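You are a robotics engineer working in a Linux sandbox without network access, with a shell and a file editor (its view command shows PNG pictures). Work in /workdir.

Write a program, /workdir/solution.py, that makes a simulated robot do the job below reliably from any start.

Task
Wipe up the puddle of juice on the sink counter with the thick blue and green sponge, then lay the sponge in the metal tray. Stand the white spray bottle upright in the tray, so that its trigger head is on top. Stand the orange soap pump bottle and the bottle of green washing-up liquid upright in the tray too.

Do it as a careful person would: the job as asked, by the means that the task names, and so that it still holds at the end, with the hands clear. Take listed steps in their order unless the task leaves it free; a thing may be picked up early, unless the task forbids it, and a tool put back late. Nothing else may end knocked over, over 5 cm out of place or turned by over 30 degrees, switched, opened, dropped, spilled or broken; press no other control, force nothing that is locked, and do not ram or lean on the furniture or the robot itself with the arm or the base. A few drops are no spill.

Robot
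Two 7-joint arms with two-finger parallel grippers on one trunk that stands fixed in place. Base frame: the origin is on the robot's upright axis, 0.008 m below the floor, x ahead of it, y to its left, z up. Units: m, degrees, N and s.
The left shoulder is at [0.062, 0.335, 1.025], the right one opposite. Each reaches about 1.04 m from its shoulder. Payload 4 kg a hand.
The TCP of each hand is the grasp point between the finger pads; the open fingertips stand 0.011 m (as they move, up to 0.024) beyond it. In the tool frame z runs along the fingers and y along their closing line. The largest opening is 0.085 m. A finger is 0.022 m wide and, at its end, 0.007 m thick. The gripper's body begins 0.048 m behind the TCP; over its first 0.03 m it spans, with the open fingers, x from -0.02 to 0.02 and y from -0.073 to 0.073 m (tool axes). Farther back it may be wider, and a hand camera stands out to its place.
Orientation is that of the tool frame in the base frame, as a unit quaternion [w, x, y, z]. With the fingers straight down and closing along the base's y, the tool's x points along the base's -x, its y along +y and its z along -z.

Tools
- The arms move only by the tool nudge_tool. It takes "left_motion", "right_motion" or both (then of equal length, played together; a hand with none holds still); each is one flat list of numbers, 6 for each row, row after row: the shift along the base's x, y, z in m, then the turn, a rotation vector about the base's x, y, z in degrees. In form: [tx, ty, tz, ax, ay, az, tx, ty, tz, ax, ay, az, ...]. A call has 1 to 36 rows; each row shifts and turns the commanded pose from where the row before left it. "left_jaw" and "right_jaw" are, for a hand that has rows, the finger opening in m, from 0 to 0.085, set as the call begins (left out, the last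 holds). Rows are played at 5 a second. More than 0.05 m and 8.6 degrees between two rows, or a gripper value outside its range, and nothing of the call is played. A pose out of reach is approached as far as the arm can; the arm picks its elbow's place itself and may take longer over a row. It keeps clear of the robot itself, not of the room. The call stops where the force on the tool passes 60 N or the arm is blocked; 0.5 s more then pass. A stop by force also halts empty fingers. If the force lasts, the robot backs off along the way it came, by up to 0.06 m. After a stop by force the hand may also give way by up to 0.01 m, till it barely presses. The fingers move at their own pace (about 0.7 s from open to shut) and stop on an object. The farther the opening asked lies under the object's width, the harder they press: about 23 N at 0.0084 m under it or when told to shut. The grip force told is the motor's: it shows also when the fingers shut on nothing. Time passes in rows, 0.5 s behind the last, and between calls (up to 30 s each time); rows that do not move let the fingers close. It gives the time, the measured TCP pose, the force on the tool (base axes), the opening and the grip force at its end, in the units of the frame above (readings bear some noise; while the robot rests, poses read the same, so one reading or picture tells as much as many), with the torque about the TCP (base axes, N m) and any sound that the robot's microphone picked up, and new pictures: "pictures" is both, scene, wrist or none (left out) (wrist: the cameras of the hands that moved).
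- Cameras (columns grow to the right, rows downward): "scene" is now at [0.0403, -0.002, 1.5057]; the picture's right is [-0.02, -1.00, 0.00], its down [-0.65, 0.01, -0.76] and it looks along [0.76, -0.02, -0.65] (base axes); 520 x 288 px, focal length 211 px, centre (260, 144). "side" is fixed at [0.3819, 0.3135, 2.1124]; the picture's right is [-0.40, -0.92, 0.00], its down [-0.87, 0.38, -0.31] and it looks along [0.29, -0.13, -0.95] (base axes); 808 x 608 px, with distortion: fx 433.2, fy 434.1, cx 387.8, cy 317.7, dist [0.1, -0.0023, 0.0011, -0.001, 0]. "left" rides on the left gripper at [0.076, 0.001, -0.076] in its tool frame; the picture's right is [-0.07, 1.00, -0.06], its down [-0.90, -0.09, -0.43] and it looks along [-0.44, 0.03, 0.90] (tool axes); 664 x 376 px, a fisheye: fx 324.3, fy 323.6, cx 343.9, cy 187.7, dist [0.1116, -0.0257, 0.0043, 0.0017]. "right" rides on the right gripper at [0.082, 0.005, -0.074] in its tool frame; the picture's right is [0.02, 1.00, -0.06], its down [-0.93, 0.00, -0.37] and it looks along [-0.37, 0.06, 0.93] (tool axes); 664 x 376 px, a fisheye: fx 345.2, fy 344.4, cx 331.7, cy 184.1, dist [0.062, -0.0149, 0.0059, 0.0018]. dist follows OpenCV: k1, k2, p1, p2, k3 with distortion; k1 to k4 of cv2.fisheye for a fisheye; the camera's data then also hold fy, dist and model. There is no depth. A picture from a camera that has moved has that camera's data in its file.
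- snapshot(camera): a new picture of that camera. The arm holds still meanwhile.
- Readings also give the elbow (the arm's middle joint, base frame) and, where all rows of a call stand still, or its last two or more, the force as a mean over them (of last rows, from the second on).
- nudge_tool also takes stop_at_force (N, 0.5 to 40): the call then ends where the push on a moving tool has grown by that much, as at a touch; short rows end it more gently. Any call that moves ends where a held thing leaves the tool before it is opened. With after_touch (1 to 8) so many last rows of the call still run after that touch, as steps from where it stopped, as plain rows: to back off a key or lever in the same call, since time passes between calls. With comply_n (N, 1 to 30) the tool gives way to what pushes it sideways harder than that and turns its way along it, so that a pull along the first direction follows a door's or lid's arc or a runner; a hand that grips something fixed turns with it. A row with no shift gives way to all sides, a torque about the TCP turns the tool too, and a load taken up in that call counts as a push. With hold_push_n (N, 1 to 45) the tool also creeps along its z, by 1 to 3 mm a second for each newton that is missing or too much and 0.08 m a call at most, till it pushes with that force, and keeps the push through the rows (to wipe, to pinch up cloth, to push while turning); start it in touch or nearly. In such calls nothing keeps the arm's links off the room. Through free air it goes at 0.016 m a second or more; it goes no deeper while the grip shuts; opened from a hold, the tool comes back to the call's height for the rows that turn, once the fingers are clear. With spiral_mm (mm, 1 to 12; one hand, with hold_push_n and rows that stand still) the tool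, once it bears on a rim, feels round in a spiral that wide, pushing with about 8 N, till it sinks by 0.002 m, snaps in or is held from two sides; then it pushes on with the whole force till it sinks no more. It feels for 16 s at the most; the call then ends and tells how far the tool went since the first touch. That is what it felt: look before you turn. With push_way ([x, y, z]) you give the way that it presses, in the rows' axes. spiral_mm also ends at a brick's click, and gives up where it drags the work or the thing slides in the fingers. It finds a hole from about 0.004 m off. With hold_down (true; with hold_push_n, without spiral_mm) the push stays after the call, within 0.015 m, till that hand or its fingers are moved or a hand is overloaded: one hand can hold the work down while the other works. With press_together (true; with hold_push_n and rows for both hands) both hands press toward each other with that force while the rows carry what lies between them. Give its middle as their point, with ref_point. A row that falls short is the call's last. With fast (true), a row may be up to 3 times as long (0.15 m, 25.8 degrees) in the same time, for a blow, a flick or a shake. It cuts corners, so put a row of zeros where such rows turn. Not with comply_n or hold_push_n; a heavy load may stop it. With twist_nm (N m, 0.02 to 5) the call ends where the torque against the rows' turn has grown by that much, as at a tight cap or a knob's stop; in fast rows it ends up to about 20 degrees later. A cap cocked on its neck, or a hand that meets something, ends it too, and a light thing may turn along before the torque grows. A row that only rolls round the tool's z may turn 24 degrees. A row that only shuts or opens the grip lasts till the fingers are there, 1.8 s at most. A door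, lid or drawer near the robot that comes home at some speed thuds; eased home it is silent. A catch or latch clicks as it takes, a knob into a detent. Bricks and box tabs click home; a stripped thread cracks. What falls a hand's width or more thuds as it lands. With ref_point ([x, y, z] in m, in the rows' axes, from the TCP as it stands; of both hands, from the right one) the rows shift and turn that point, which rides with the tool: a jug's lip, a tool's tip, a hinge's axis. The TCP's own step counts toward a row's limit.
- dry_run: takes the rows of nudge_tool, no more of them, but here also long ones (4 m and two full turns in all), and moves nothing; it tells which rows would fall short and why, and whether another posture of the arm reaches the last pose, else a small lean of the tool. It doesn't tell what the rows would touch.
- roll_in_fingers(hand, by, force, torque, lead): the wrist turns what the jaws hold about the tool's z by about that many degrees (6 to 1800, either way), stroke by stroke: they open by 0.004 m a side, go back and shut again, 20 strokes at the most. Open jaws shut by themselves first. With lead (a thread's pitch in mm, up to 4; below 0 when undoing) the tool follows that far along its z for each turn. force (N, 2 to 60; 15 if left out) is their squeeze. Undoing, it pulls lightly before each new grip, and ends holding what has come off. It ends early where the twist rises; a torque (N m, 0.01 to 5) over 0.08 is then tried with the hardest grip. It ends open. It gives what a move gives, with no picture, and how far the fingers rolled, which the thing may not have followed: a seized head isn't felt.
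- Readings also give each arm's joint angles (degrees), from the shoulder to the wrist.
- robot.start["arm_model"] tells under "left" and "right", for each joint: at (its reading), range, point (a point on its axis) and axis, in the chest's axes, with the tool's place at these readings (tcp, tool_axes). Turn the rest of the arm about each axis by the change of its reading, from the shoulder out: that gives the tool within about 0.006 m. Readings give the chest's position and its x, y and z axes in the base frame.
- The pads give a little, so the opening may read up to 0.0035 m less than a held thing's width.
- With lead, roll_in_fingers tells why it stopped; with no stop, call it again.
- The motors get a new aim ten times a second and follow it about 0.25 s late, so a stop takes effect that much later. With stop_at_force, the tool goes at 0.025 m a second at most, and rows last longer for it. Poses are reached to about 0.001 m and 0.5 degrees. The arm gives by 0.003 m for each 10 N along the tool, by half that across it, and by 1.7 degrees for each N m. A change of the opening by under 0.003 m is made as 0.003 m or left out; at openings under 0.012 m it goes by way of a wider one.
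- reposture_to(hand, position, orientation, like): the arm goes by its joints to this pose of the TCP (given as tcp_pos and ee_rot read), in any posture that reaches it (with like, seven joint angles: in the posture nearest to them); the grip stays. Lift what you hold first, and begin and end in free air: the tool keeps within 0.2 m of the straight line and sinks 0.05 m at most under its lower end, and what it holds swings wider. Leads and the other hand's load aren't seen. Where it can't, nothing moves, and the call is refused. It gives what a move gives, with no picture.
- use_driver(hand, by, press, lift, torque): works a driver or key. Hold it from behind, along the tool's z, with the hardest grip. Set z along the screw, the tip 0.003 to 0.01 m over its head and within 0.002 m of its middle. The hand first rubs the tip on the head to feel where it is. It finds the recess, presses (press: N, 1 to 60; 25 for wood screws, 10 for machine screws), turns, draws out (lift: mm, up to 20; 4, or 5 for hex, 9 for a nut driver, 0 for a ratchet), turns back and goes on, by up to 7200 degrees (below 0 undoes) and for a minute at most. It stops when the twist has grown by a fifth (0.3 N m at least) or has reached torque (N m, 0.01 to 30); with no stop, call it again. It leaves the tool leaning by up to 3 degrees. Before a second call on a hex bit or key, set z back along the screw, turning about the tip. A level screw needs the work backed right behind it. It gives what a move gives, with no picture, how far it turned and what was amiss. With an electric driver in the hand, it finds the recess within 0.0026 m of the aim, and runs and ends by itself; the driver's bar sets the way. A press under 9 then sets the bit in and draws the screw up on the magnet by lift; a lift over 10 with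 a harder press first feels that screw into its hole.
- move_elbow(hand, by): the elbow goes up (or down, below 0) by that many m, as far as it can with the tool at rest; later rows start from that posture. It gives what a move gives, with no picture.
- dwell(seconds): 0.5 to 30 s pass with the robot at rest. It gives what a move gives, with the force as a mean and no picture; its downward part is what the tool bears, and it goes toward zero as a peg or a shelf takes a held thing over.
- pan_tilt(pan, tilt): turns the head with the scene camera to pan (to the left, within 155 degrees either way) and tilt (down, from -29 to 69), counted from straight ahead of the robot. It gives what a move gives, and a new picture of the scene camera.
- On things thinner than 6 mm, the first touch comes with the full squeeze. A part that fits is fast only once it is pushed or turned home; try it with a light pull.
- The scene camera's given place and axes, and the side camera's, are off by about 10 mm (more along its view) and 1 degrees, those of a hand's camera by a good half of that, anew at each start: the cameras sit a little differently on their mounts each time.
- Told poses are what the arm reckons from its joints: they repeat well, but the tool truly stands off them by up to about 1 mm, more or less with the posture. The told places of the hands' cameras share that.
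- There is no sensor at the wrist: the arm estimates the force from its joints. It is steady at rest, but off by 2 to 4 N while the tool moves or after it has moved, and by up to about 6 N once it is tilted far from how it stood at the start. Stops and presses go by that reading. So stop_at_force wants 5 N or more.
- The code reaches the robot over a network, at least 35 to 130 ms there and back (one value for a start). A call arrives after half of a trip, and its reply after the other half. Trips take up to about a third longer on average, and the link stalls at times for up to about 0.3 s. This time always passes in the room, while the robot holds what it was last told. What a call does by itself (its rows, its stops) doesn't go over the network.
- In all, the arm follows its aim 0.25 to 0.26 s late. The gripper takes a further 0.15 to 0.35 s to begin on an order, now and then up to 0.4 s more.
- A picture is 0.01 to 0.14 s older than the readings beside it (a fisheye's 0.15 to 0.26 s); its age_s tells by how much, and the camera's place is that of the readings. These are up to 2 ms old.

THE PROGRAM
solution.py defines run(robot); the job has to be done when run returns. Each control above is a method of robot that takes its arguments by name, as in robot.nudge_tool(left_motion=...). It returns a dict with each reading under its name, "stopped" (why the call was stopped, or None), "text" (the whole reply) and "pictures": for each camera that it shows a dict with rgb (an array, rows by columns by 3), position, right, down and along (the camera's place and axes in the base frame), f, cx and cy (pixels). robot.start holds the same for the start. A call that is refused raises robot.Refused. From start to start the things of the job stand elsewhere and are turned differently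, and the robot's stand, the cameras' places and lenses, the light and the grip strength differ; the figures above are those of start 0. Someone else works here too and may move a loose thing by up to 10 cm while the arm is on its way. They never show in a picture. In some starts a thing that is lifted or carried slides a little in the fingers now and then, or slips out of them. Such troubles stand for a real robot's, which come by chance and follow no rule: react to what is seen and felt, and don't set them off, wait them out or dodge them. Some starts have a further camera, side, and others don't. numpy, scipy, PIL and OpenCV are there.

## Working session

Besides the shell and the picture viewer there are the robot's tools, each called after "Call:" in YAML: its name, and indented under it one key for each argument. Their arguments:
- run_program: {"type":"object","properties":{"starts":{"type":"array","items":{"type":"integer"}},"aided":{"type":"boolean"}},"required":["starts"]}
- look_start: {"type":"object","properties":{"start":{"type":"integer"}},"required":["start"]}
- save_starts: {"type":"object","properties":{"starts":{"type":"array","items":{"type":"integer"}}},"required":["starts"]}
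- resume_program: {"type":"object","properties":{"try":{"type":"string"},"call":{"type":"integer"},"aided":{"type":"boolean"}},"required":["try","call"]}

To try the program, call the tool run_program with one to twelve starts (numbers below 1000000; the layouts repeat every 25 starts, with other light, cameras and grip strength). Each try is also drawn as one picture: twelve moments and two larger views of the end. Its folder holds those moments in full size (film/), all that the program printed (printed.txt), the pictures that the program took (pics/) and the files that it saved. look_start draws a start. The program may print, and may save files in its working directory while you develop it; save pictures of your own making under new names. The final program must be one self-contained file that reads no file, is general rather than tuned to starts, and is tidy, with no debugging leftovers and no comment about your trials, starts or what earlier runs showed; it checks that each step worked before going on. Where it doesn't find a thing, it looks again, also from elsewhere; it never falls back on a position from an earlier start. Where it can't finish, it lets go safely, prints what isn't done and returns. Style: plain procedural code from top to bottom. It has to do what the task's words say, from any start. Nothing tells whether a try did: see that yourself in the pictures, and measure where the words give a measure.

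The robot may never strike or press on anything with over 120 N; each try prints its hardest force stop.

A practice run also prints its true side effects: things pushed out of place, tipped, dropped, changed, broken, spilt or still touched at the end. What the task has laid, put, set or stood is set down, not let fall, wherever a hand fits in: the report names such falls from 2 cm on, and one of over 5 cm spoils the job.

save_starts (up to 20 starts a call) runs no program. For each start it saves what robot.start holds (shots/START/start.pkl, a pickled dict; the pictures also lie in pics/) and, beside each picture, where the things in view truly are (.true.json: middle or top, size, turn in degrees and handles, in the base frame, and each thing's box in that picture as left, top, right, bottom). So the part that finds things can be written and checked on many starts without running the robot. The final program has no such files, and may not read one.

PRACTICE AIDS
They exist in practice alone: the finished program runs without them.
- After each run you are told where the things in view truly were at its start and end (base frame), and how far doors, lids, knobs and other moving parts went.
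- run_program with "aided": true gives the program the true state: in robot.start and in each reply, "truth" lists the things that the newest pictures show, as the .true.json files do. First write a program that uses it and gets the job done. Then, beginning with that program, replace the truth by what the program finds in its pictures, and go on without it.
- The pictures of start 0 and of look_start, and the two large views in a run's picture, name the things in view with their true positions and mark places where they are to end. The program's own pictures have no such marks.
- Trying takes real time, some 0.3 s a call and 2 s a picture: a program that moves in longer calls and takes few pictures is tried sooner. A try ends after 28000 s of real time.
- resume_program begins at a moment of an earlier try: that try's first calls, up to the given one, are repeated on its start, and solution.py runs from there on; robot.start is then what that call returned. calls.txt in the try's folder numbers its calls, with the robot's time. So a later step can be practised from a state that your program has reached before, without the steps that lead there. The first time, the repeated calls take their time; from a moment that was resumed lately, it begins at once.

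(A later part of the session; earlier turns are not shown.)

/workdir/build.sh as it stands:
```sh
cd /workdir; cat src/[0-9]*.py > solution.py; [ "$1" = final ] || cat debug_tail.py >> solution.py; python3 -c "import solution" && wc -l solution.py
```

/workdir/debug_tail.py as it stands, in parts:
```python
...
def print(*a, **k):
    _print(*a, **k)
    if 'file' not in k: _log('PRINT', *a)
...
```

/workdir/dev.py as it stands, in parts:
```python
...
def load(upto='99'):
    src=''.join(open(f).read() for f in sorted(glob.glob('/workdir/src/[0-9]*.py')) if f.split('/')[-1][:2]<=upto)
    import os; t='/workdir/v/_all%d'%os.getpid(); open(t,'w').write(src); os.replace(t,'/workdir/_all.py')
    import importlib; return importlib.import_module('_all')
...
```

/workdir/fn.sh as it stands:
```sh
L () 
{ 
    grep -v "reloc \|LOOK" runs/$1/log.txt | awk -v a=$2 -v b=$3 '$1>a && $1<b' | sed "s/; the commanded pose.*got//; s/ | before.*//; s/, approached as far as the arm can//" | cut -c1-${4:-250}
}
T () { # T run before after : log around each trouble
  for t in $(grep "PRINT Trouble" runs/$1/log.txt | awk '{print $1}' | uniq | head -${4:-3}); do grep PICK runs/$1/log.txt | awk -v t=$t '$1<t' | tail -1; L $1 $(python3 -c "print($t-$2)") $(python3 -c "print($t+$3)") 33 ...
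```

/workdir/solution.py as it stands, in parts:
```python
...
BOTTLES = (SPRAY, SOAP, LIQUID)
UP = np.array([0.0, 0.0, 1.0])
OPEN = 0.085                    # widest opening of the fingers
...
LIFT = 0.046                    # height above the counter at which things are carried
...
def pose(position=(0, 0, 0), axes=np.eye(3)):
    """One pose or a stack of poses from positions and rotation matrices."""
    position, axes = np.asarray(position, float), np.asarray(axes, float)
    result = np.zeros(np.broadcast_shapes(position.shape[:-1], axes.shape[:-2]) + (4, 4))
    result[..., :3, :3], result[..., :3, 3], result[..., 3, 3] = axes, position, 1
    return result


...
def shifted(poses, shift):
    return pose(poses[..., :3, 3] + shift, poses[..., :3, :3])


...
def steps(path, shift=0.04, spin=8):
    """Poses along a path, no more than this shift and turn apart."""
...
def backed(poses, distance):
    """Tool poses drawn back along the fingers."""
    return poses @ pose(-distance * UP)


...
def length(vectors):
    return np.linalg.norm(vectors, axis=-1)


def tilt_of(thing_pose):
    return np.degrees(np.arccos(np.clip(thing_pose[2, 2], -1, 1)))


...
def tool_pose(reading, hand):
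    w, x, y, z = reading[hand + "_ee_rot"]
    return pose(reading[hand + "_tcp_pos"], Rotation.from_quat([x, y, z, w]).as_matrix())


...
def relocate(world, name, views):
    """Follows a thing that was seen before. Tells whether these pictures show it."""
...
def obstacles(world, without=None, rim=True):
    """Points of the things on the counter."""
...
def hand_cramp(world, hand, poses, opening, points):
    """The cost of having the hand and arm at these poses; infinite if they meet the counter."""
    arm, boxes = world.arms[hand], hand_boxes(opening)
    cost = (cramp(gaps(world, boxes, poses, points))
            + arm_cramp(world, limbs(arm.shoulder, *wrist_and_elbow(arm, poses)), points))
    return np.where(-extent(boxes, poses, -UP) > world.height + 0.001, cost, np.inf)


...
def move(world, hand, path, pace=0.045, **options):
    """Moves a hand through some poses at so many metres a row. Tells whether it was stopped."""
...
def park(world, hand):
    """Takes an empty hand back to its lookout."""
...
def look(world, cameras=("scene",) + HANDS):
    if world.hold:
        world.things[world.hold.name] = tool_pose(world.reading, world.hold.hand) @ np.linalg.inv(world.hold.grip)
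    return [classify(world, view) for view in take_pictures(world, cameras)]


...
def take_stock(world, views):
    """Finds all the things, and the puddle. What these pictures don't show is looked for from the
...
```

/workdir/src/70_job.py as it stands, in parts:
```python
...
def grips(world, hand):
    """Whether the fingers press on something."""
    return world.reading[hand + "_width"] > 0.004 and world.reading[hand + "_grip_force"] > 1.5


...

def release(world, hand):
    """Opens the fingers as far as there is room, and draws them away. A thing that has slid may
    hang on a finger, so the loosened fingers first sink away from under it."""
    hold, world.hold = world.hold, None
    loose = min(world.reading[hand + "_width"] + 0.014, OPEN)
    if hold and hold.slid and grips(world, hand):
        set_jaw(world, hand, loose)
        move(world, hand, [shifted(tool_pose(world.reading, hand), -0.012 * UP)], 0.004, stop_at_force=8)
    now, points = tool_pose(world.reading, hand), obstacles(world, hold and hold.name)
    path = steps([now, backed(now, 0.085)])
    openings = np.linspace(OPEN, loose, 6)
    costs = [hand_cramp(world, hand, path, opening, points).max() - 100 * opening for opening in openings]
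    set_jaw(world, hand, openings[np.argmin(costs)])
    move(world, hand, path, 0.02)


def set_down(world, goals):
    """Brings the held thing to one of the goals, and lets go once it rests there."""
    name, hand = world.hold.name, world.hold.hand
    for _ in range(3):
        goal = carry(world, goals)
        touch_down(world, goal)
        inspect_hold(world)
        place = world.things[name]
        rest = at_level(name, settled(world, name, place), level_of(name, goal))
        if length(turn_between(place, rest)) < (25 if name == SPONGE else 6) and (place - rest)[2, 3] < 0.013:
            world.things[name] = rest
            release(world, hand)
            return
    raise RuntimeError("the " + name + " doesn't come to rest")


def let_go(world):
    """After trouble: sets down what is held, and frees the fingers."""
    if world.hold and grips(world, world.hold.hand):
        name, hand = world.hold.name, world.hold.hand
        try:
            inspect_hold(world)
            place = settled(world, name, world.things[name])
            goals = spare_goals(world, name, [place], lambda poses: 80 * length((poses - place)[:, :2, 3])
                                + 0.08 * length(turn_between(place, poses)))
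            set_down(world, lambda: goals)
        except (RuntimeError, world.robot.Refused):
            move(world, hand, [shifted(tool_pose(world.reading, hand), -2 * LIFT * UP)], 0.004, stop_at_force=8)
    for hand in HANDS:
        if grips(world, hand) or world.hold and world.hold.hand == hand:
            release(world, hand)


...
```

Call:
run_program:
  starts: [50,51,52,53,54,55,56,57,58,59,60,61]
  aided: true

```text
start 50: the program ran to its end; ended at 294 s after 216 calls; force stops 0; side effects: none; picture: runs/021_start50/film.png
truly, at the start (base frame, m): sponge middle [0.519, 0.515, 0.944]; baking tray middle [0.66, -0.072, 0.94], turned -138.0 degrees; spray bottle middle [0.71, -0.466, 1.062], turned -96.0 degrees; hand soap bottle middle [0.942, 0.123, 0.997], turned 60.0 degrees; washing-up liquid bottle middle [0.966, 0.368, 1.029], turned -132.0 degrees
truly, at the end (base frame, m): sponge middle [0.549, -0.1, 0.948]; baking tray middle [0.66, -0.072, 0.94], turned -138.0 degrees; spray bottle middle [0.768, -0.043, 1.066], turned -93.0 degrees; hand soap bottle middle [0.621, -0.209, 1.001], turned 54.0 degrees; washing-up liquid bottle middle [0.682, 0.051, 1.033], turned -129.0 degrees
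truly, parts that move: spray bottle trigger turns from 0 (shut) to 20 (open) degrees: -0 at the start, -0 to -0 on the way, -0 at the end; hand soap pump slides from 0 (shut) to 12 (open) mm: -0 at the start, -0 to -0 on the way, -0 at the end; hanging paper towel turns from 0 (shut) to 50 (open) degrees: -0 at the start, -0 to -0 on the way, -0 at the end
Done.

start 51: the program ran to its end; ended at 243 s after 187 calls; force stops 0; side effects: none; picture: runs/021_start51/film.png
truly, at the start (base frame, m): sponge middle [0.74, 0.041, 0.929]; baking tray middle [0.494, -0.377, 0.924], turned 128.0 degrees; spray bottle middle [0.231, -0.588, 1.046], turned -8.0 degrees; hand soap bottle middle [0.81, -0.473, 0.981], turned 99.0 degrees; washing-up liquid bottle middle [0.824, -0.612, 1.013], turned -90.0 degrees; spray bottle trigger middle [0.194, -0.583, 1.137], turned to -0.0 degrees (shut 0.0, open 20.0)
truly, at the end (base frame, m): sponge middle [0.467, -0.276, 0.932]; baking tray middle [0.494, -0.377, 0.924], turned 128.0 degrees; spray bottle middle [0.407, -0.382, 1.051], turned -23.0 degrees; hand soap bottle middle [0.619, -0.423, 0.985], turned 80.0 degrees; washing-up liquid bottle middle [0.497, -0.502, 1.017], turned -31.0 degrees; spray bottle trigger middle [0.373, -0.368, 1.141], turned to -0.0 degrees (shut 0.0, open 20.0); washing-up liquid cap middle [0.498, -0.502, 1.11], turned -31.0 degrees
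truly, parts that move: spray bottle trigger turns from 0 (shut) to 20 (open) degrees: -0 at the start, -0 to -0 on the way, -0 at the end; hand soap pump slides from 0 (shut) to 12 (open) mm: -0 at the start, -0 to -0 on the way, -0 at the end; hanging paper towel turns from 0 (shut) to 50 (open) degrees: -0 at the start, -0 to -0 on the way, -0 at the end
Done.

start 52: the program ran to its end; ended at 291 s after 215 calls; force stops 0; side effects: none; picture: runs/021_start52/film.png
truly, at the start (base frame, m): sponge middle [0.577, 0.483, 0.942]; baking tray middle [0.667, 0.1, 0.937], turned 178.0 degrees; spray bottle middle [0.508, -0.326, 1.06], turned -62.0 degrees; hand soap bottle middle [0.923, -0.185, 0.994], turned -112.0 degrees; washing-up liquid bottle middle [0.963, 0.101, 1.027], turned -149.0 degrees; spray bottle trigger middle [0.491, -0.293, 1.151], turned to -0.0 degrees (shut 0.0, open 20.0)
truly, at the end (base frame, m): sponge middle [0.566, 0.152, 0.945]; baking tray middle [0.667, 0.1, 0.937], turned 178.0 degrees; spray bottle middle [0.556, 0.026, 1.064], turned -17.0 degrees; hand soap bottle middle [0.787, 0.02, 0.998], turned -81.0 degrees; washing-up liquid bottle middle [0.775, 0.159, 1.031], turned -161.0 degrees
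truly, parts that move: spray bottle trigger turns from 0 (shut) to 20 (open) degrees: -0 at the start, -0 to -0 on the way, -0 at the end; hand soap pump slides from 0 (shut) to 12 (open) mm: -0 at the start, -0 to -0 on the way, -0 at the end; hanging paper towel turns from 0 (shut) to 50 (open) degrees: -0 at the start, -0 to -0 on the way, -0 at the end
Trouble: stopped in row 5 (left hand): the held thing left the tool; the commanded pose is now the measured one
Done.

start 53: the program ran to its end; ended at 258 s after 202 calls; force stops 0; side effects: none; picture: runs/021_start53/film.png
truly, at the start (base frame, m): sponge middle [0.519, 0.536, 0.944]; baking tray middle [0.61, -0.058, 0.941], turned 134.0 degrees; spray bottle middle [0.614, -0.513, 1.062], turned 130.0 degrees; hand soap bottle middle [0.941, 0.174, 0.996], turned -52.0 degrees; washing-up liquid bottle middle [0.747, 0.343, 1.029], turned -109.0 degrees
truly, at the end (base frame, m): sponge middle [0.481, -0.019, 0.949]; baking tray middle [0.61, -0.058, 0.941], turned 134.0 degrees; spray bottle middle [0.634, -0.2, 1.067], turned 162.0 degrees; hand soap bottle middle [0.764, -0.099, 1.001], turned -79.0 degrees; washing-up liquid bottle middle [0.567, 0.087, 1.034], turned -110.0 degrees
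truly, parts that move: spray bottle trigger turns from 0 (shut) to 20 (open) degrees: -0 at the start, -0 to -0 on the way, -0 at the end; hand soap pump slides from 0 (shut) to 12 (open) mm: -0 at the start, -0 to -0 on the way, -0 at the end; hanging paper towel turns from 0 (shut) to 50 (open) degrees: -0 at the start, -0 to -0 on the way, -0 at the end
Done.

start 54: the program ran to its end; ended at 247 s after 188 calls; force stops 0; side effects: none; picture: runs/021_start54/film.png
truly, at the start (base frame, m): sponge middle [0.768, 0.444, 0.935]; baking tray middle [0.598, 0.031, 0.931], turned 96.0 degrees; spray bottle middle [0.606, -0.343, 1.053], turned -28.0 degrees; hand soap bottle middle [0.791, 0.171, 0.987], turned 103.0 degrees; washing-up liquid bottle middle [0.912, 0.167, 1.02], turned 86.0 degrees; spray bottle trigger middle [0.573, -0.326, 1.143], turned to -0.0 degrees (shut 0.0, open 20.0)
truly, at the end (base frame, m): sponge middle [0.533, 0.125, 0.939]; baking tray middle [0.598, 0.031, 0.931], turned 96.0 degrees; spray bottle middle [0.554, -0.091, 1.058], turned -12.0 degrees; hand soap bottle middle [0.682, -0.09, 0.991], turned 54.0 degrees; washing-up liquid bottle middle [0.648, 0.155, 1.024], turned 36.0 degrees
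truly, parts that move: spray bottle trigger turns from 0 (shut) to 20 (open) degrees: -0 at the start, -0 to -0 on the way, -0 at the end; hand soap pump slides from 0 (shut) to 12 (open) mm: -0 at the start, -0 to -0 on the way, -0 at the end; hanging paper towel turns from 0 (shut) to 50 (open) degrees: -0 at the start, -0 to -0 on the way, -0 at the end
Done.

start 55: the program ran to its end; ended at 274 s after 199 calls; force stops 0; side effects: none; picture: runs/021_start55/film.png
truly, at the start (base frame, m): sponge middle [0.627, 0.445, 0.929]; baking tray middle [0.691, -0.042, 0.926], turned -152.0 degrees; spray bottle middle [0.73, -0.549, 1.047], turned 166.0 degrees; hand soap bottle middle [0.986, 0.096, 0.981], turned 170.0 degrees; washing-up liquid bottle middle [0.814, 0.367, 1.014], turned -92.0 degrees
truly, at the end (base frame, m): sponge middle [0.556, -0.051, 0.934]; baking tray middle [0.691, -0.042, 0.926], turned -152.0 degrees; spray bottle middle [0.623, -0.168, 1.052], turned 177.0 degrees; hand soap bottle middle [0.847, -0.056, 0.986], turned 176.0 degrees; washing-up liquid bottle middle [0.759, 0.086, 1.019], turned -93.0 degrees
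truly, parts that move: hand soap pump slides from 0 (shut) to 12 (open) mm: -0 at the start, -0 to -0 on the way, -0 at the end; spray bottle trigger turns from 0 (shut) to 20 (open) degrees: -0 at the start, -0 to -0 on the way, -0 at the end; hanging paper towel turns from 0 (shut) to 50 (open) degrees: -0 at the start, -0 to -0 on the way, -0 at the end
Done.

start 56: the program ran to its end; ended at 293 s after 211 calls; force stops 0; side effects: none; picture: runs/021_start56/film.png
truly, at the start (base frame, m): sponge middle [0.581, 0.293, 0.935]; baking tray middle [0.625, -0.213, 0.931], turned 146.0 degrees; spray bottle middle [0.486, -0.85, 1.054], turned 30.0 degrees; hand soap bottle middle [0.879, -0.391, 0.988], turned -3.0 degrees; washing-up liquid bottle middle [0.963, -0.061, 1.021], turned -18.0 degrees
truly, at the end (base frame, m): sponge middle [0.511, -0.203, 0.94]; baking tray middle [0.625, -0.213, 0.931], turned 146.0 degrees; spray bottle middle [0.672, -0.319, 1.058], turned 100.0 degrees; hand soap bottle middle [0.749, -0.223, 0.992], turned 7.0 degrees; washing-up liquid bottle middle [0.576, -0.087, 1.025], turned -42.0 degrees
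truly, parts that move: spray bottle trigger turns from 0 (shut) to 20 (open) degrees: -0 at the start, -0 to -0 on the way, -0 at the end; hand soap pump slides from 0 (shut) to 12 (open) mm: -0 at the start, -0 to -0 on the way, -0 at the end; hanging paper towel turns from 0 (shut) to 50 (open) degrees: -0 at the start, -0 to -0 on the way, -0 at the end
Done.

start 57: the program ran to its end; ended at 286 s after 201 calls; force stops 0; side effects: none; picture: runs/021_start57/film.png
truly, at the start (base frame, m): sponge middle [0.524, 0.368, 0.929]; baking tray middle [0.647, -0.087, 0.925], turned 55.0 degrees; spray bottle middle [0.675, -0.419, 1.047], turned -69.0 degrees; hand soap bottle middle [0.985, -0.147, 0.981], turned 88.0 degrees; washing-up liquid bottle middle [0.952, 0.301, 1.014], turned 158.0 degrees; spray bottle trigger middle [0.662, -0.385, 1.137], turned to -0.0 degrees (shut 0.0, open 20.0)
truly, at the end (base frame, m): sponge middle [0.537, -0.142, 0.933]; baking tray middle [0.647, -0.087, 0.925], turned 55.0 degrees; spray bottle middle [0.753, -0.019, 1.051], turned -17.0 degrees; hand soap bottle middle [0.631, -0.234, 0.986], turned 109.0 degrees; washing-up liquid bottle middle [0.623, -0.006, 1.018], turned 168.0 degrees
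truly, parts that move: spray bottle trigger turns from 0 (shut) to 20 (open) degrees: -0 at the start, -0 to -0 on the way, -0 at the end; hanging paper towel turns from 0 (shut) to 50 (open) degrees: -0 at the start, -0 to -0 on the way, -0 at the end; hand soap pump slides from 0 (shut) to 12 (open) mm: -0 at the start, -0 to -0 on the way, -0 at the end
Done.

start 58: the program ran to its end; ended at 315 s after 232 calls; force stops 0; side effects: none; picture: runs/021_start58/film.png
truly, at the start (base frame, m): sponge middle [0.488, 0.48, 0.944]; baking tray middle [0.644, 0.116, 0.94], turned -179.0 degrees; spray bottle middle [0.65, -0.225, 1.062], turned -99.0 degrees; hand soap bottle middle [0.935, -0.008, 0.996], turned 123.0 degrees; washing-up liquid bottle middle [0.927, 0.347, 1.029], turned 54.0 degrees; spray bottle trigger middle [0.656, -0.189, 1.153], turned to -0.0 degrees (shut 0.0, open 20.0)
truly, at the end (base frame, m): sponge middle [0.534, 0.165, 0.948]; baking tray middle [0.644, 0.116, 0.94], turned -179.0 degrees; spray bottle middle [0.755, 0.053, 1.066], turned -133.0 degrees; hand soap bottle middle [0.523, 0.028, 1.001], turned -178.0 degrees; washing-up liquid bottle middle [0.759, 0.188, 1.033], turned 46.0 degrees
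truly, parts that move: spray bottle trigger turns from 0 (shut) to 20 (open) degrees: -0 at the start, -0 to -0 on the way, -0 at the end; hand soap pump slides from 0 (shut) to 12 (open) mm: -0 at the start, -0 to -0 on the way, -0 at the end; hanging paper towel turns from 0 (shut) to 50 (open) degrees: -0 at the start, -0 to -0 on the way, -0 at the end
Trouble: the spray bottle has slid in the fingers
Done.

start 59: the program ran to its end; ended at 261 s after 191 calls; force stops 0; side effects: spray bottle was let fall 4 cm into its place; picture: runs/021_start59/film.png
truly, at the start (base frame, m): sponge middle [0.758, 0.562, 0.936]; baking tray middle [0.622, -0.048, 0.933], turned 30.0 degrees; spray bottle middle [0.723, -0.358, 1.055], turned 84.0 degrees; hand soap bottle middle [0.951, -0.061, 0.989], turned -138.0 degrees; washing-up liquid bottle middle [0.797, 0.383, 1.022], turned -82.0 degrees
truly, at the end (base frame, m): sponge middle [0.491, -0.051, 0.941]; baking tray middle [0.622, -0.048, 0.933], turned 30.0 degrees; spray bottle middle [0.585, -0.068, 1.06], turned 118.0 degrees; hand soap bottle middle [0.772, -0.051, 0.993], turned -96.0 degrees; washing-up liquid bottle middle [0.7, 0.071, 1.026], turned -77.0 degrees
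truly, parts that move: spray bottle trigger turns from 0 (shut) to 20 (open) degrees: -0 at the start, -0 to -0 on the way, -0 at the end; swivel spout turns from -74 (shut) to 0 (open) degrees: 0 at the start, 0 to 0 on the way, 0 at the end; hand soap pump slides from 0 (shut) to 12 (open) mm: -0 at the start, -0 to -0 on the way, -0 at the end; hanging paper towel turns from 0 (shut) to 50 (open) degrees: -0 at the start, -0 to -0 on the way, -0 at the end
Done.

start 60: the program ran to its end; ended at 269 s after 201 calls; force stops 0; side effects: none; picture: runs/021_start60/film.png
truly, at the start (base frame, m): sponge middle [0.791, 0.451, 0.933]; baking tray middle [0.654, -0.088, 0.93], turned 74.0 degrees; spray bottle middle [0.517, -0.479, 1.051], turned -56.0 degrees; hand soap bottle middle [1.004, 0.084, 0.985], turned 76.0 degrees; washing-up liquid bottle middle [0.845, 0.303, 1.018], turned 20.0 degrees; spray bottle trigger middle [0.496, -0.449, 1.142], turned to -0.0 degrees (shut 0.0, open 20.0)
truly, at the end (base frame, m): sponge middle [0.618, 0.039, 0.937]; baking tray middle [0.654, -0.088, 0.93], turned 74.0 degrees; spray bottle middle [0.553, -0.204, 1.056], turned -16.0 degrees; hand soap bottle middle [0.709, -0.151, 0.99], turned 40.0 degrees; washing-up liquid bottle middle [0.763, 0.012, 1.022], turned 45.0 degrees
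truly, parts that move: spray bottle trigger turns from 0 (shut) to 20 (open) degrees: -0 at the start, -0 to -0 on the way, -0 at the end; hand soap pump slides from 0 (shut) to 12 (open) mm: -0 at the start, -0 to -0 on the way, -0 at the end; hanging paper towel turns from 0 (shut) to 50 (open) degrees: -0 at the start, -0 to -0 on the way, -0 at the end
Trouble: there is no safe way to carry the soap bottle
Done.

start 61: the program ran to its end; ended at 377 s after 248 calls; force stops 0; side effects: none; picture: runs/021_start61/film.png
truly, at the start (base frame, m): sponge middle [0.763, -0.019, 0.932]; baking tray middle [0.514, -0.372, 0.929], turned -47.0 degrees; spray bottle middle [0.246, -0.663, 1.05], turned 154.0 degrees; hand soap bottle middle [0.641, -0.816, 0.984], turned -95.0 degrees; washing-up liquid bottle middle [0.845, -0.512, 1.017], turned -153.0 degrees; spray bottle trigger middle [0.279, -0.679, 1.141], turned to -0.0 degrees (shut 0.0, open 20.0); hand soap pump middle [0.637, -0.813, 1.08], slid to -0.0 (shut 0.0, open 0.012)
truly, at the end (base frame, m): sponge middle [0.469, -0.25, 0.937]; baking tray middle [0.514, -0.372, 0.929], turned -47.0 degrees; spray bottle middle [0.409, -0.375, 1.055], turned 161.0 degrees; hand soap bottle middle [0.663, -0.407, 0.989], turned -12.0 degrees; washing-up liquid bottle middle [0.559, -0.517, 1.021], turned -136.0 degrees
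truly, parts that move: spray bottle trigger turns from 0 (shut) to 20 (open) degrees: -0 at the start, -0 to -0 on the way, -0 at the end; hand soap pump slides from 0 (shut) to 12 (open) mm: -0 at the start, -0 to -0 on the way, -0 at the end; hanging paper towel turns from 0 (shut) to 50 (open) degrees: -0 at the start, -0 to -0 on the way, -0 at the end
Trouble: the soap bottle has slid in the fingers
Trouble: there is no safe way to carry the soap bottle
Trouble: stopped in row 14 (right hand): the held thing left the tool; the commanded pose is now the measured one
Done.
```

```bash
cd /workdir && . fn.sh; t=$(grep "PICK spray" runs/021_start59/log.txt | head -1 | awk '{print $1}'); L 021_start59 $(python3 -c "print($t-0.1)") $(python3 -c "print($t+50)") 400 | grep -v " find " | sed 's/stop_at_force/saf/' | cut -c1-250
```

```text
 116.2 #70 repos l 0  [0.3893, 0.4765, 1.4443] F [-3.1, -0.6, -1.6] w 0.0853 0.0 q [-19, -5, 39, 59, -49, 101, 54]   
 116.2 PICK spray bottle right az 45 pitch 8 h 0.197 skew 0 cost 2.2
 123.9 #74 repos r 0  [0.4574, -0.0325, 1.4272] F [0.9, -0.3, -0.9] w 0.0853 0.1 q [36, 5, 0, 44, 0, 85, 0]   
 127.6 #75 nudge r 14 {'right_jaw': 0.075} [0.6571, -0.2693, 1.1286] F [1.6, 0.1, 0.4] w 0.0752 0.0 q [37, 37, 1, 89, 84, 82, -126]   
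 129.9 #79 nudge r 6  [0.6889, -0.3117, 1.1236] F [1.4, -0.7, 0.2] w 0.0752 0.1 q [32, 37, 3, 90, 87, 76, -127]   
 131.9 #83 nudge r 4  [0.707, -0.3338, 1.1182] F [1.8, 0.7, 1.0] w 0.0752 0.1 q [29, 37, 4, 90, 89, 72, -127]   
 133.7 #84 nudge r 6 {'saf': 12} [0.7191, -0.3496, 1.1158] F [2.8, -0.1, 0.7] w 0.0752 0.0 q [27, 38, 4, 89, 91, 70, -127]   
 135.5 #85 nudge r 1 {'right_jaw': 0.0} [0.7188, -0.3502, 1.1165] F [2.5, -1.3, -0.3] w 0.0296 27.4 q [27, 38, 4, 89, 91, 70, -127]   
 137.3 #86 nudge r 5  [0.7189, -0.3492, 1.1614] F [2.1, -0.5, -8.6] w 0.0296 28.0 q [27, 35, 4, 86, 89, 70, -120]    T:spra [0.72, -0.352, 1.099] y83.0 t5
 137.3   INHAND spray  at [0.721, -0.353, 1.099] yaw -95 tilt 5 ERR [1, -1, 0] dyaw 2 truetilt 5 slid -0
 140.6 #90 nudge r 10  [0.7291, -0.2545, 1.1643] F [1.0, 0.5, -6.7] w 0.0296 27.9 q [33, 35, 2, 86, 93, 69, -122]    T:spra [0.732, -0.258, 1.102] y94.0 t4
 140.6   INHAND spray  at [0.734, -0.259, 1.101] yaw -85 tilt 4 ERR [2, -1, -1] dyaw 1 truetilt 4 slid 1
 142.8 #94 nudge r 5  [0.7326, -0.216, 1.1653] F [1.7, -0.4, -7.8] w 0.0296 27.3 q [35, 36, 1, 86, 95, 69, -122]    T:spra [0.737, -0.22, 1.103] y98.0 t3
 142.8   INHAND spray  at [0.738, -0.22, 1.101] yaw -80 tilt 3 ERR [1, 1, -2] dyaw 2 truetilt 3 slid 2
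 145.9 #98 nudge r 9  [0.7411, -0.1291, 1.1649] F [3.1, 0.7, -5.8] w 0.0296 27.6 q [40, 38, 0, 84, 99, 67, -123]    T:spra [0.747, -0.134, 1.103] y107.0 t1
 149.1 #99 nudge r 9  [0.751, -0.0278, 1.164] F [2.8, 0.0, -7.6] w 0.0296 27.9 q [43, 41, -1, 79, 105, 63, -122]    T:spra [0.759, -0.032, 1.102] y118.0 t1
 149.1   INHAND spray  at [0.761, -0.031, 1.1] yaw -60 tilt 0 ERR [2, 2, -2] dyaw 2 truetilt 1 slid 2
 150.7 #103 nudge r 2  [0.7488, -0.0306, 1.1641] F [2.4, 1.1, -8.9] w 0.0296 27.8 q [43, 41, -1, 79, 104, 64, -122]    T:spra [0.757, -0.035, 1.103] y117.0 t1
 154.0 #104 nudge r 17 {'saf': 6} [0.7492, -0.0313, 1.1212] F [2.3, 0.3, -3.5] w 0.0296 28.2 q [44, 45, 0, 81, 107, 65, -129] row 14 (right hand): FORCE   T:spra [0.757, -0.036, 1.06] y117.0 t1
 154.0   INHAND spray  at [0.76, -0.035, 1.058] yaw -62 tilt 0 ERR [3, 1, -2] dyaw 1 truetilt 1 slid 2
 156.2 #108 nudge r 1 {'right_jaw': 0.085} [0.7483, -0.0308, 1.1203] F [2.2, -0.4, -5.3] w 0.0853 0.1 q [44, 45, 0, 81, 106, 65, -129]    T:spra [0.736, -0.057, 1.059] y121.0 t0
 158.4 #109 nudge r 8  [0.6677, -0.0092, 1.1293] F [1.9, -1.5, 0.5] w 0.0853 0.1 q [51, 40, -2, 89, 103, 73, -130]    T:spra [0.657, -0.04, 1.061] y105.0 t5
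 162.8 #110 nudge r 11  [0.4113, 0.0237, 1.4223] F [1.2, 1.4, -0.7] w 0.0853 0.0 q [35, 5, -12, 46, 2, 83, -1]    T:spra [0.585, -0.068, 1.06] y118.0 t0
```

```bash
cd /workdir && . fn.sh; T 021_start60 22 16 | grep -v " find "
```

```text
 155.2 PICK soap bottle left az -52 pitch 12 h 0.132 skew 0 cost 4.3
 177.2 #124 nudge l 5 {'saf': 12} [0.9992, 0.0843, 1.0466] F [-0.4, -5.0, 3.3] w 0.0751 0.1   
 179.0 #125 nudge l 1 {'left_jaw': 0.0} [0.9997, 0.0834, 1.0488] F [-1.0, -2.0, 4.9] w 0.0256 20.4   
 182.5 #126 move_ l 0 {'by': 0.3} [0.9996, 0.0838, 1.0488] F [-1.6, -1.7, 4.3] w 0.0252 21.1  [('left hand out of reach', 'row 1')] 
 184.4 #127 nudge l 5  [0.9993, 0.0837, 1.0916] F [0.0, -0.3, -1.0] w 0.0252 21.4    T:soap [1.004, 0.083, 1.028] y74.0 t1
 184.4   INHAND soap b at [1.007, 0.086, 1.027] yaw 72 tilt 0 ERR [3, 3, -2] dyaw -2 truetilt 1 slid 1
 187.7 #131 nudge l 10  [0.9243, 0.0219, 1.0935] F [-0.8, -2.5, -1.5] w 0.0252 20.9    T:soap [0.928, 0.021, 1.03] y67.0 t0
 187.7   INHAND soap b at [0.929, 0.023, 1.029] yaw 71 tilt 0 ERR [0, 2, -1] dyaw 4 truetilt 0 slid 2
 190.8 #135 nudge l 10  [0.8464, -0.0426, 1.0943] F [-0.5, -1.0, 0.5] w 0.0252 20.8    T:soap [0.85, -0.045, 1.031] y57.0 t1
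 190.8   INHAND soap b at [0.851, -0.042, 1.03] yaw 62 tilt 0 ERR [1, 3, -1] dyaw 5 truetilt 1 slid 2
 193.8 #139 nudge l 9  [0.7886, -0.092, 1.0941] F [0.0, -1.3, -1.2] w 0.0252 21.1    T:soap [0.792, -0.094, 1.031] y49.0 t1
 196.2 #140 nudge l 9  [0.7215, -0.1471, 1.0938] F [0.9, -1.8, -2.1] w 0.0252 20.6    T:soap [0.725, -0.15, 1.031] y40.0 t1
 196.2   INHAND soap b at [0.727, -0.148, 1.03] yaw 45 tilt 0 ERR [2, 2, 0] dyaw 5 truetilt 1 slid 2
 198.3 #144 move_ l 0 {'by': 0.3} [0.7216, -0.1472, 1.0935] F [-0.7, -1.8, -2.2] w 0.0252 21.3  [('left hand out of reach', 'row 1')] 
 198.3 PRINT Trouble: there is no safe way to carry the soap bottle
 198.3   INHAND soap b at [0.727, -0.148, 1.029] yaw 45 tilt 0 ERR [2, 2, -1] dyaw 5 truetilt 1 slid 2
 200.1 #148 nudge l 3  [0.7072, -0.1457, 1.0942] F [-1.3, -1.2, -1.8] w 0.0252 20.9    T:soap [0.71, -0.15, 1.031] y40.0 t1
 203.4 #149 nudge l 17 {'saf': 6} [0.7068, -0.1467, 1.0534] F [1.2, -3.8, 1.2] w 0.0252 20.9 row 13 (left hand): FORCE   T:soap [0.709, -0.15, 0.99] y40.0 t1
 203.4   INHAND soap b at [0.712, -0.146, 0.989] yaw 45 tilt 1 ERR [3, 4, -1] dyaw 5 truetilt 1 slid 2
 205.6 #153 nudge l 1 {'left_jaw': 0.085} [0.707, -0.1462, 1.0535] F [-0.7, -1.7, 1.7] w 0.0852 0.0   
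 207.8 #154 nudge l 8  [0.6388, -0.0981, 1.0708] F [-1.0, -3.8, -1.7] w 0.0852 0.0   
 212.9 #155 nudge l 13  [0.4541, 0.0282, 1.4272] F [-0.4, -3.2, 0.9] w 0.0852 0.0   
```

```bash
cd /workdir && . fn.sh; t=$(grep "PICK soap" runs/021_start61/log.txt | head -1 | awk '{print $1}'); L 021_start61 $(python3 -c "print($t-0.1)") $(python3 -c "print($t+150)") 400 | grep -v " find \|move_\|repos" | sed 's/stop_at_force/saf/; s/; the commanded.*one//; s/right_jaw/jaw/' | cut -c1-215; grep "#140\|#144" runs/021_start60/log.txt | cut -c1-160
```

```text
 158.9 PICK soap bottle right az 68 pitch 12 h 0.132 skew 0 cost 2.7
 181.0 #111 nudge r 14 {'jaw': 0.075} [0.5356, -0.7804, 1.0692] F [0.1, -2.6, 0.1] w 0.0752 0.0 q [-45, 32, 25, 111, -120, 66, 139]   
 183.2 #115 nudge r 5  [0.5861, -0.799, 1.0592] F [-0.8, -1.0, 2.2] w 0.0752 0.0 q [-42, 37, 24, 104, -124, 62, 138]   
 185.0 #119 nudge r 4  [0.6128, -0.8079, 1.0523] F [-0.4, -1.5, 2.3] w 0.0752 0.2 q [-41, 40, 23, 100, -125, 60, 135]   
 186.8 #120 nudge r 6 {'saf': 12} [0.6323, -0.8138, 1.0485] F [-0.8, -0.9, 1.6] w 0.0752 0.1 q [-40, 42, 23, 97, -127, 58, 135]   
 188.6 #121 nudge r 1 {'jaw': 0.0} [0.6326, -0.8138, 1.0491] F [-0.3, -1.0, 0.4] w 0.0252 28.6 q [-40, 42, 23, 97, -127, 58, 135]   
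 191.2 #122 nudge r 5  [0.6326, -0.8141, 1.0946] F [-1.1, -0.8, -0.8] w 0.0237 28.5 q [-39, 37, 23, 95, -122, 54, 129]    T:soap [0.628, -0.807, 0.987] y-84.0 t4
 191.2   INHAND soap b at [0.628, -0.813, 0.98] yaw -88 tilt 3 ERR [0, -6, -8] dyaw -4 truetilt 4 slid 52
 191.2 PRINT Trouble: the soap bottle has slid in the fingers
 191.2   INHAND soap b at [0.628, -0.813, 0.98] yaw -88 tilt 3 ERR [0, -6, -7] dyaw -4 truetilt 4 slid 52
 194.3 #129 nudge r 3  [0.6279, -0.8065, 1.1085] F [-0.2, -2.0, -2.1] w 0.0237 28.7 q [-38, 36, 24, 97, -125, 56, 133]    T:soap [0.626, -0.804, 1.001] y-84.0 t1
 196.3 #130 nudge r 8 {'saf': 6} [0.6284, -0.8056, 1.0928] F [-1.3, -1.1, 0.8] w 0.0237 28.4 q [-39, 37, 23, 98, -126, 56, 136] row 7 (right hand): FORCE   T:soap [0.626, -0.803, 0.985] y-84.0 t1
 196.3   INHAND soap b at [0.625, -0.807, 0.976] yaw -86 tilt 0 ERR [-1, -4, -9] dyaw -2 truetilt 1 slid 54
 198.0 #134 nudge r 1 {'jaw': 0.0377} [0.6284, -0.8056, 1.0914] F [-0.7, -2.7, 0.9] w 0.0379 0.1 q [-39, 37, 23, 98, -126, 56, 136]   
 199.6 #135 nudge r 5 {'saf': 8} [0.628, -0.8058, 1.0798] F [-1.5, -1.1, 0.5] w 0.0379 0.0 q [-39, 38, 23, 98, -128, 57, 137]   
 201.2 #136 nudge r 1 {'jaw': 0.085} [0.628, -0.8058, 1.0798] F [-1.5, -1.1, 0.6] w 0.0853 0.1 q [-39, 38, 23, 98, -128, 57, 137]   
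 203.2 #137 nudge r 7  [0.5488, -0.7818, 1.0944] F [-1.6, -3.3, 0.9] w 0.0853 0.0 q [-43, 31, 25, 110, -122, 65, 140]   
 207.4 #138 nudge r 12  [0.2962, -0.7645, 1.428] F [-1.0, -0.7, 0.3] w 0.0853 0.1 q [-55, 4, 7, 45, -1, 84, 0]   
 210.8 PICK soap bottle right az 38 pitch 12 h 0.132 skew 0 cost 2.0
 236.5 #144 nudge r 12 {'jaw': 0.075} [0.5387, -0.7241, 1.069] F [1.6, -0.9, 3.2] w 0.0752 0.1 q [-87, 64, -88, 126, 151, 74, -103]   
 238.8 #148 nudge r 6  [0.5791, -0.7639, 1.0588] F [-0.3, -2.1, 1.7] w 0.0752 0.0 q [-85, 67, -85, 117, 154, 67, -99]   
 240.7 #152 nudge r 4  [0.6013, -0.782, 1.0526] F [-1.0, -0.3, 1.1] w 0.0752 0.1 q [-83, 68, -84, 111, 154, 64, -98]   
 242.3 #153 nudge r 5 {'saf': 12} [0.615, -0.7949, 1.0489] F [-1.2, -1.2, -0.9] w 0.0752 0.0 q [-82, 70, -83, 108, 155, 62, -97]   
 243.7 #154 nudge r 1 {'jaw': 0.0} [0.6151, -0.7948, 1.0489] F [-1.0, -1.1, -0.5] w 0.0256 29.2 q [-82, 70, -83, 108, 155, 62, -97]   
 246.8 PRINT Trouble: there is no safe way to carry the soap bottle
 246.8   INHAND soap b at [0.623, -0.8, 0.986] yaw -85 tilt 1 ERR [-3, 1, 1] dyaw -1 truetilt 0 slid 1
 248.9 #159 nudge r 2  [0.6178, -0.7941, 1.056] F [0.2, 0.1, -4.3] w 0.0256 29.1 q [-55, 36, -23, 108, 168, 41, -158]    T:soap [0.626, -0.8, 0.99] y-84.0 t1
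 250.2 #160 nudge r 8 {'saf': 6} [0.6186, -0.7935, 1.0501] F [-0.1, -3.0, 0.8] w 0.0256 28.9 q [-57, 38, -27, 108, 167, 44, -155] row 4 (right hand): FORCE   T:soap [0.627, -0.801, 0.985] y-84.0 t1
 250.2   INHAND soap b at [0.624, -0.799, 0.987] yaw -86 tilt 0 ERR [-3, 2, 2] dyaw -2 truetilt 1 slid 1
 252.3 #164 nudge r 1 {'jaw': 0.085} [0.6174, -0.7941, 1.0507] F [-1.0, -2.7, 0.6] w 0.0848 0.1 q [-57, 38, -27, 108, 167, 44, -155]   
 254.5 #165 nudge r 8  [0.5552, -0.739, 1.0676] F [1.0, -0.2, 0.0] w 0.0848 0.0 q [-71, 34, -45, 123, 162, 52, -146]   
 259.4 #166 nudge r 12  [0.4514, -0.6354, 1.4265] F [-1.3, -1.0, 0.0] w 0.0848 0.0 q [-109, 27, -128, 71, 67, 76, -38]   
 267.5 PICK soap bottle right az 38 pitch 12 h 0.132 skew 0 cost 2.0
 286.1 #172 nudge r 12 {'jaw': 0.075} [0.5387, -0.7285, 1.0691] F [0.5, -3.0, 3.1] w 0.0748 0.0 q [-61, 27, -27, 127, -5, -50, 15]   
 288.4 #176 nudge r 6  [0.5771, -0.7639, 1.0588] F [-0.9, 0.0, 0.7] w 0.0748 0.1 q [-59, 32, -25, 118, -5, -46, 16]   
 290.3 #180 nudge r 4  [0.5996, -0.7816, 1.0532] F [1.6, -0.2, 0.8] w 0.0748 0.1 q [-58, 35, -24, 113, -5, -44, 17]   
 292.1 #181 nudge r 6 {'saf': 12} [0.615, -0.7938, 1.0485] F [-1.2, -1.2, 1.7] w 0.0748 0.0 q [-57, 37, -23, 109, -5, -43, 18]   
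 293.7 #182 nudge r 1 {'jaw': 0.0} [0.6148, -0.7939, 1.0488] F [-1.4, -1.3, 1.8] w 0.0256 28.7 q [-57, 37, -23, 109, -5, -43, 18]   
 295.4 #183 nudge r 5  [0.6146, -0.7939, 1.0948] F [-0.9, -0.9, -2.2] w 0.0256 29.1 q [-58, 32, -24, 107, -8, -36, 19]    T:soap [0.626, -0.802, 1.03] y-84.0 t0
 295.4   INHAND soap b at [0.622, -0.801, 1.03] yaw -83 tilt 0 ERR [-4, 0, 0] dyaw 1 truetilt 0 slid 2
 298.7 #187 nudge r 10  [0.6258, -0.6931, 1.0975] F [-0.4, -1.2, -1.6] w 0.0256 28.3 q [-70, 31, -39, 114, 15, -34, 9]    T:soap [0.638, -0.697, 1.033] y-66.0 t0
 298.7   INHAND soap b at [0.636, -0.698, 1.032] yaw -65 tilt 0 ERR [-2, -2, 0] dyaw 1 truetilt 0 slid 3
 303.7 #192 nudge r 10  [0.634, -0.6002, 1.0983] F [0.2, -2.7, -2.0] w 0.0256 28.8 q [-59, 26, -24, 117, 46, -40, -18]    T:soap [0.647, -0.6, 1.033] y-51.0 t0
 303.7   INHAND soap b at [0.647, -0.602, 1.03] yaw -54 tilt 0 ERR [0, -2, -3] dyaw -3 truetilt 0 slid 5
 305.9 #196 nudge r 5  [0.6377, -0.563, 1.0989] F [-1.5, -1.6, -1.8] w 0.0256 28.6 q [-61, 26, -27, 116, 55, -42, -23]    T:soap [0.651, -0.561, 1.034] y-43.0 t0
 305.9   INHAND soap b at [0.65, -0.562, 1.031] yaw -48 tilt 1 ERR [-1, -1, -3] dyaw -5 truetilt 0 slid 5
 196.2 #140 nudge l 9  [0.7215, -0.1471, 1.0938] F [0.9, -1.8, -2.1] w 0.0252 20.6 q [17, 43, -32, 88, 159, 29, -141]    T:soap [0.725, -0.15, 1.031] y40.0 t1
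 198.3 #144 move_ l 0 {'by': 0.3} [0.7216, -0.1472, 1.0935] F [-0.7, -1.8, -2.2] w 0.0252 21.3 q [27, 40, -14, 88, 168, 26, -161]  [('left hand out of reach, ap
```

```bash
cd /workdir && . fn.sh; L 021_start61 306 330 400 | grep -v " find \|move_\|repos" | sed 's/stop_at_force/saf/; s/; the commanded.*one//; s/right_jaw/jaw/; s/ q \[[^]]*\]//' | cut -c1-215; T 021_start58 9 14 | grep -v " find \|move_"; T 021_start52 3 9 | grep -v " find \|move_"
```

```text
 309.9 #200 nudge r 14  [0.6506, -0.4162, 1.1004] F [-3.0, -1.5, -5.0] w 0.0256 28.7    T:soap [0.662, -0.407, 1.035] y-12.0 t1
 309.9   INHAND soap b at [0.662, -0.409, 1.032] yaw -21 tilt 0 ERR [0, -2, -3] dyaw -9 truetilt 1 slid 5
 313.3 #205 nudge r 3  [0.6523, -0.4173, 1.1005] F [-0.5, -2.8, -3.8] w 0.0252 28.7   
 316.8 #206 nudge r 17 {'saf': 6} [0.6521, -0.4172, 1.055] F [-0.1, -1.8, -0.8] w 0.0252 29.0 row 14 (right hand): FORCE   T:soap [0.663, -0.408, 0.989] y-13.0 t1
 316.8   INHAND soap b at [0.663, -0.409, 0.987] yaw -20 tilt 0 ERR [0, -1, -2] dyaw -7 truetilt 1 slid 5
 318.9 #210 nudge r 1 {'jaw': 0.085} [0.652, -0.4172, 1.0549] F [-1.8, -0.2, -0.2] w 0.0848 0.0   
 321.1 #211 nudge r 8  [0.5849, -0.4665, 1.0715] F [0.1, -1.6, -2.9] w 0.0848 0.0   
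 324.4 #212 nudge r 13  [0.39, -0.7011, 1.4264] F [-0.2, -0.2, 0.8] w 0.0848 0.1   
 100.2 PICK spray bottle right az -15 pitch 8 h 0.198 skew 0 cost 2.1
 112.7 #70 nudge r 6  [0.6253, -0.2809, 1.1339] F [-2.8, 1.5, 3.7] w 0.0753 0.1   
 114.8 #74 nudge r 4  [0.6386, -0.2539, 1.1305] F [-2.0, 2.8, 2.9] w 0.0753 0.0   
 116.6 #75 nudge r 6 {'saf': 12} [0.646, -0.2346, 1.1284] F [-3.5, 1.1, 1.7] w 0.0753 0.0   
 118.5 #76 nudge r 1 {'right_jaw': 0.0} [0.6461, -0.235, 1.1286] F [-2.2, 0.3, 2.0] w 0.0324 42.9   
 120.3 #77 nudge r 5  [0.6464, -0.2373, 1.1782] F [-2.0, -0.6, 5.2] w 0.0292 41.3    T:spra [0.647, -0.257, 1.066] y-117.0 t8
 120.3   INHAND spray  at [0.643, -0.256, 1.073] yaw 62 tilt 5 ERR [-4, 1, 7] dyaw -1 truetilt 8 slid 43
 120.3 PRINT Trouble: the spray bottle has slid in the fingers
 120.3   INHAND spray  at [0.643, -0.256, 1.073] yaw 62 tilt 5 ERR [-4, 1, 7] dyaw -1 truetilt 8 slid 43
 123.9 #84 nudge r 7  [0.6542, -0.255, 1.2124] F [-2.9, 3.5, -5.2] w 0.0284 41.5    T:spra [0.647, -0.264, 1.099] y-116.0 t3
 123.9   INHAND spray  at [0.645, -0.267, 1.102] yaw 62 tilt 1 ERR [-2, -3, 3] dyaw -2 truetilt 3 slid 47
 125.7 #88 nudge r 2  [0.6563, -0.2544, 1.2118] F [-2.9, 2.3, -5.2] w 0.0284 41.7   
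 128.7 #89 nudge r 16 {'saf': 6} [0.656, -0.2544, 1.1779] F [-2.9, 0.7, -0.1] w 0.0284 41.0 row 12 (right hand): FORCE   T:spra [0.649, -0.264, 1.064] y-116.0 t3
 128.7   INHAND spray  at [0.647, -0.268, 1.068] yaw 62 tilt 1 ERR [-2, -4, 4] dyaw -2 truetilt 3 slid 47
 130.8 #93 nudge r 1 {'right_jaw': 0.0424} [0.6555, -0.2549, 1.179] F [-4.1, 1.1, 5.8] w 0.0432 0.0   
 132.2 #94 nudge r 5 {'saf': 8} [0.6554, -0.2546, 1.1776] F [-3.6, 0.8, 4.2] w 0.0429 0.0 row 4 (right hand): FORCE  
 134.1 #95 nudge r 1 {'right_jaw': 0.085} [0.6557, -0.2548, 1.1779] F [-4.0, 0.7, 3.0] w 0.0853 0.0   

 208.1 PICK washing-up liquid left az -60 pitch 12 h 0.192 skew 0 cost 1.5
 229.6 #171 nudge l 5  [0.9578, 0.1012, 1.1626] F [-0.9, -0.8, -0.1] w 0.0 18.3 row 5 (left hand): the held thing left the tool  
 229.6 PRINT Trouble: stopped in row 5 (left hand): the held thing left the tool
 231.2 #172 nudge l 1 {'left_jaw': 0.085} [0.9578, 0.1015, 1.1627] F [-0.9, -0.9, -0.3] w 0.0847 0.1   
 233.4 #173 nudge l 8  [0.8825, 0.1379, 1.1796] F [-1.0, -2.4, 0.4] w 0.0847 0.1   
 236.4 #174 nudge l 12  [0.5536, 0.2754, 1.4278] F [-0.4, -0.7, 1.2] w 0.0847 0.1   
```

```bash
cd /workdir && python3 - <<'E'
def sub(p,a,b):
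    s=open(p).read(); assert s.count(a)==1,(p,a); open(p,'w').write(s.replace(a,b))
s=open('src/70_job.py').read()
old=s[s.index('def release'):s.index('def set_down')]
new='''def lower(world, hand, depth):
    """Lowers a hand by this much, or until it meets something."""
    move(world, hand, [shifted(tool_pose(world.reading, hand), -depth * UP)], 0.004, stop_at_force=8)


def open_wide(world, hand, name):
    """Opens the fingers around a thing as far as the others and the counter leave room."""
    now, points = tool_pose(world.reading, hand), obstacles(world, name)
    openings = np.linspace(OPEN, min(world.reading[hand + "_width"] + 0.01, OPEN), 6)
    costs = [hand_cramp(world, hand, steps([now, backed(now, 0.085)]), opening, points).max() for opening in openings]
    set_jaw(world, hand, openings[np.argmin(costs - 100 * openings)])


def leave_standing(world, hand, name):
    """Frees the fingers from a standing bottle, which may hang on one of them by a ledge. They sink
    a little as they open, and again as long as the bottle is seen to follow them."""
    set_jaw(world, hand, min(world.reading[hand + "_width"] + 0.012, OPEN))
    lower(world, hand, 0.005)
    open_wide(world, hand, name)
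    for _ in range(3):
        now, before = tool_pose(world.reading, hand), world.things[name]
        move(world, hand, [backed(now, 0.025)], 0.01)
        relocate(world, name, look(world))
        place = world.things[name]
        if length((place - before)[:3, 3]) < 0.015 or tilt_of(place) > 45:
            break
        lower(world, hand, 0.007 + (tool_pose(world.reading, hand) - now)[2, 3])
        aside = np.clip((place - now)[:3, 3] @ now[:3, 1], -0.03, 0.03)
        move(world, hand, [tool_pose(world.reading, hand) @ pose((0, aside, 0))], 0.005)


def release(world, hand):
    """Opens the fingers and draws them away."""
    name, world.hold = world.hold and world.hold.name, None
    if name in BOTTLES and grips(world, hand) and tilt_of(world.things[name]) < 45:
        leave_standing(world, hand, name)
    else:
        open_wide(world, hand, name)
    move(world, hand, [backed(tool_pose(world.reading, hand), 0.06)], 0.02)


'''
open('src/70_job.py','w').write(s.replace(old,new))
sub('src/70_job.py','''            move(world, hand, [shifted(tool_pose(world.reading, hand), -2 * LIFT * UP)], 0.004, stop_at_force=8)
''','''            lower(world, hand, 2 * LIFT)
''')
E
grep LOOK runs/021_start59/log.txt | awk '$1>150 && $1<170'
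cat > resume2_tail.py <<'E'

# ---- practice harness: goes on from a logged look, with the fingers already open and the bottle hooked
def survey(world):
    global set_jaw, lower
    d = _pk.load(open('/workdir/runs/RUN/lookKK.pkl', 'rb'))
    vars(world).update({k: v for k, v in d['world'].items() if k != 'reading'})
    hand, name = world.hold.hand, world.hold.name
    if grips(world, hand):
        release(world, hand)
    else:
        world.hold, sj, lo = None, set_jaw, lower
        def set_jaw(*a): globals()['set_jaw'] = sj
        def lower(*a): globals()['lower'] = lo
        leave_standing(world, hand, name)
        move(world, hand, [backed(tool_pose(world.reading, hand), 0.06)], 0.02)
    park(world, hand)
    take_stock(world, look(world))
def work(world): pass
E
bash build.sh; K=$(grep LOOK runs/021_start59/log.txt | awk '$1==154.0{print $3}'); sed "s/RUN/021_start59/; s/KK/$K/" resume2_tail.py >> solution.py; python3 -c "import solution"; echo $K
```

```text
 154.0 LOOK 20 
 166.4 LOOK 21 
1624 solution.py
20
```

Call:
resume_program:
  try: "021_start59"
  call: 108
  aided: true

```text
start 59: the program ran to its end; ended at 171 s after 11 calls; force stops 0; side effects: spray cleaner tipped; spray cleaner was dropped, not set down; picture: runs/022_start59/film.png
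truly, at the start (base frame, m): sponge middle [0.758, 0.562, 0.936]; baking tray middle [0.622, -0.048, 0.933], turned 30.0 degrees; spray bottle middle [0.723, -0.358, 1.055], turned 84.0 degrees; hand soap bottle middle [0.951, -0.061, 0.989], turned -138.0 degrees; washing-up liquid bottle middle [0.797, 0.383, 1.022], turned -82.0 degrees
truly, at the end (base frame, m): sponge middle [0.489, -0.05, 0.941]; baking tray middle [0.622, -0.047, 0.933], turned 30.0 degrees; spray bottle middle [0.712, 0.076, 0.959], turned 126.0 degrees; hand soap bottle middle [0.951, -0.061, 0.989], turned -138.0 degrees; washing-up liquid bottle middle [0.797, 0.383, 1.022], turned -82.0 degrees
truly, parts that move: spray bottle trigger turns from 0 (shut) to 20 (open) degrees: -0 at the start, -0 to -0 on the way, -0 at the end; swivel spout turns from -74 (shut) to 0 (open) degrees: 0 at the start, 0 to 0 on the way, 0 at the end; hand soap pump slides from 0 (shut) to 12 (open) mm: -0 at the start, -0 to -0 on the way, -0 at the end; hanging paper towel turns from 0 (shut) to 50 (open) degrees: -0 at the start, -0 to -0 on the way, -0 at the end
Not done: the spray bottle isn't in the tray as asked; the soap bottle isn't in the tray as asked; the washing-up liquid isn't in the tray as asked.
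```

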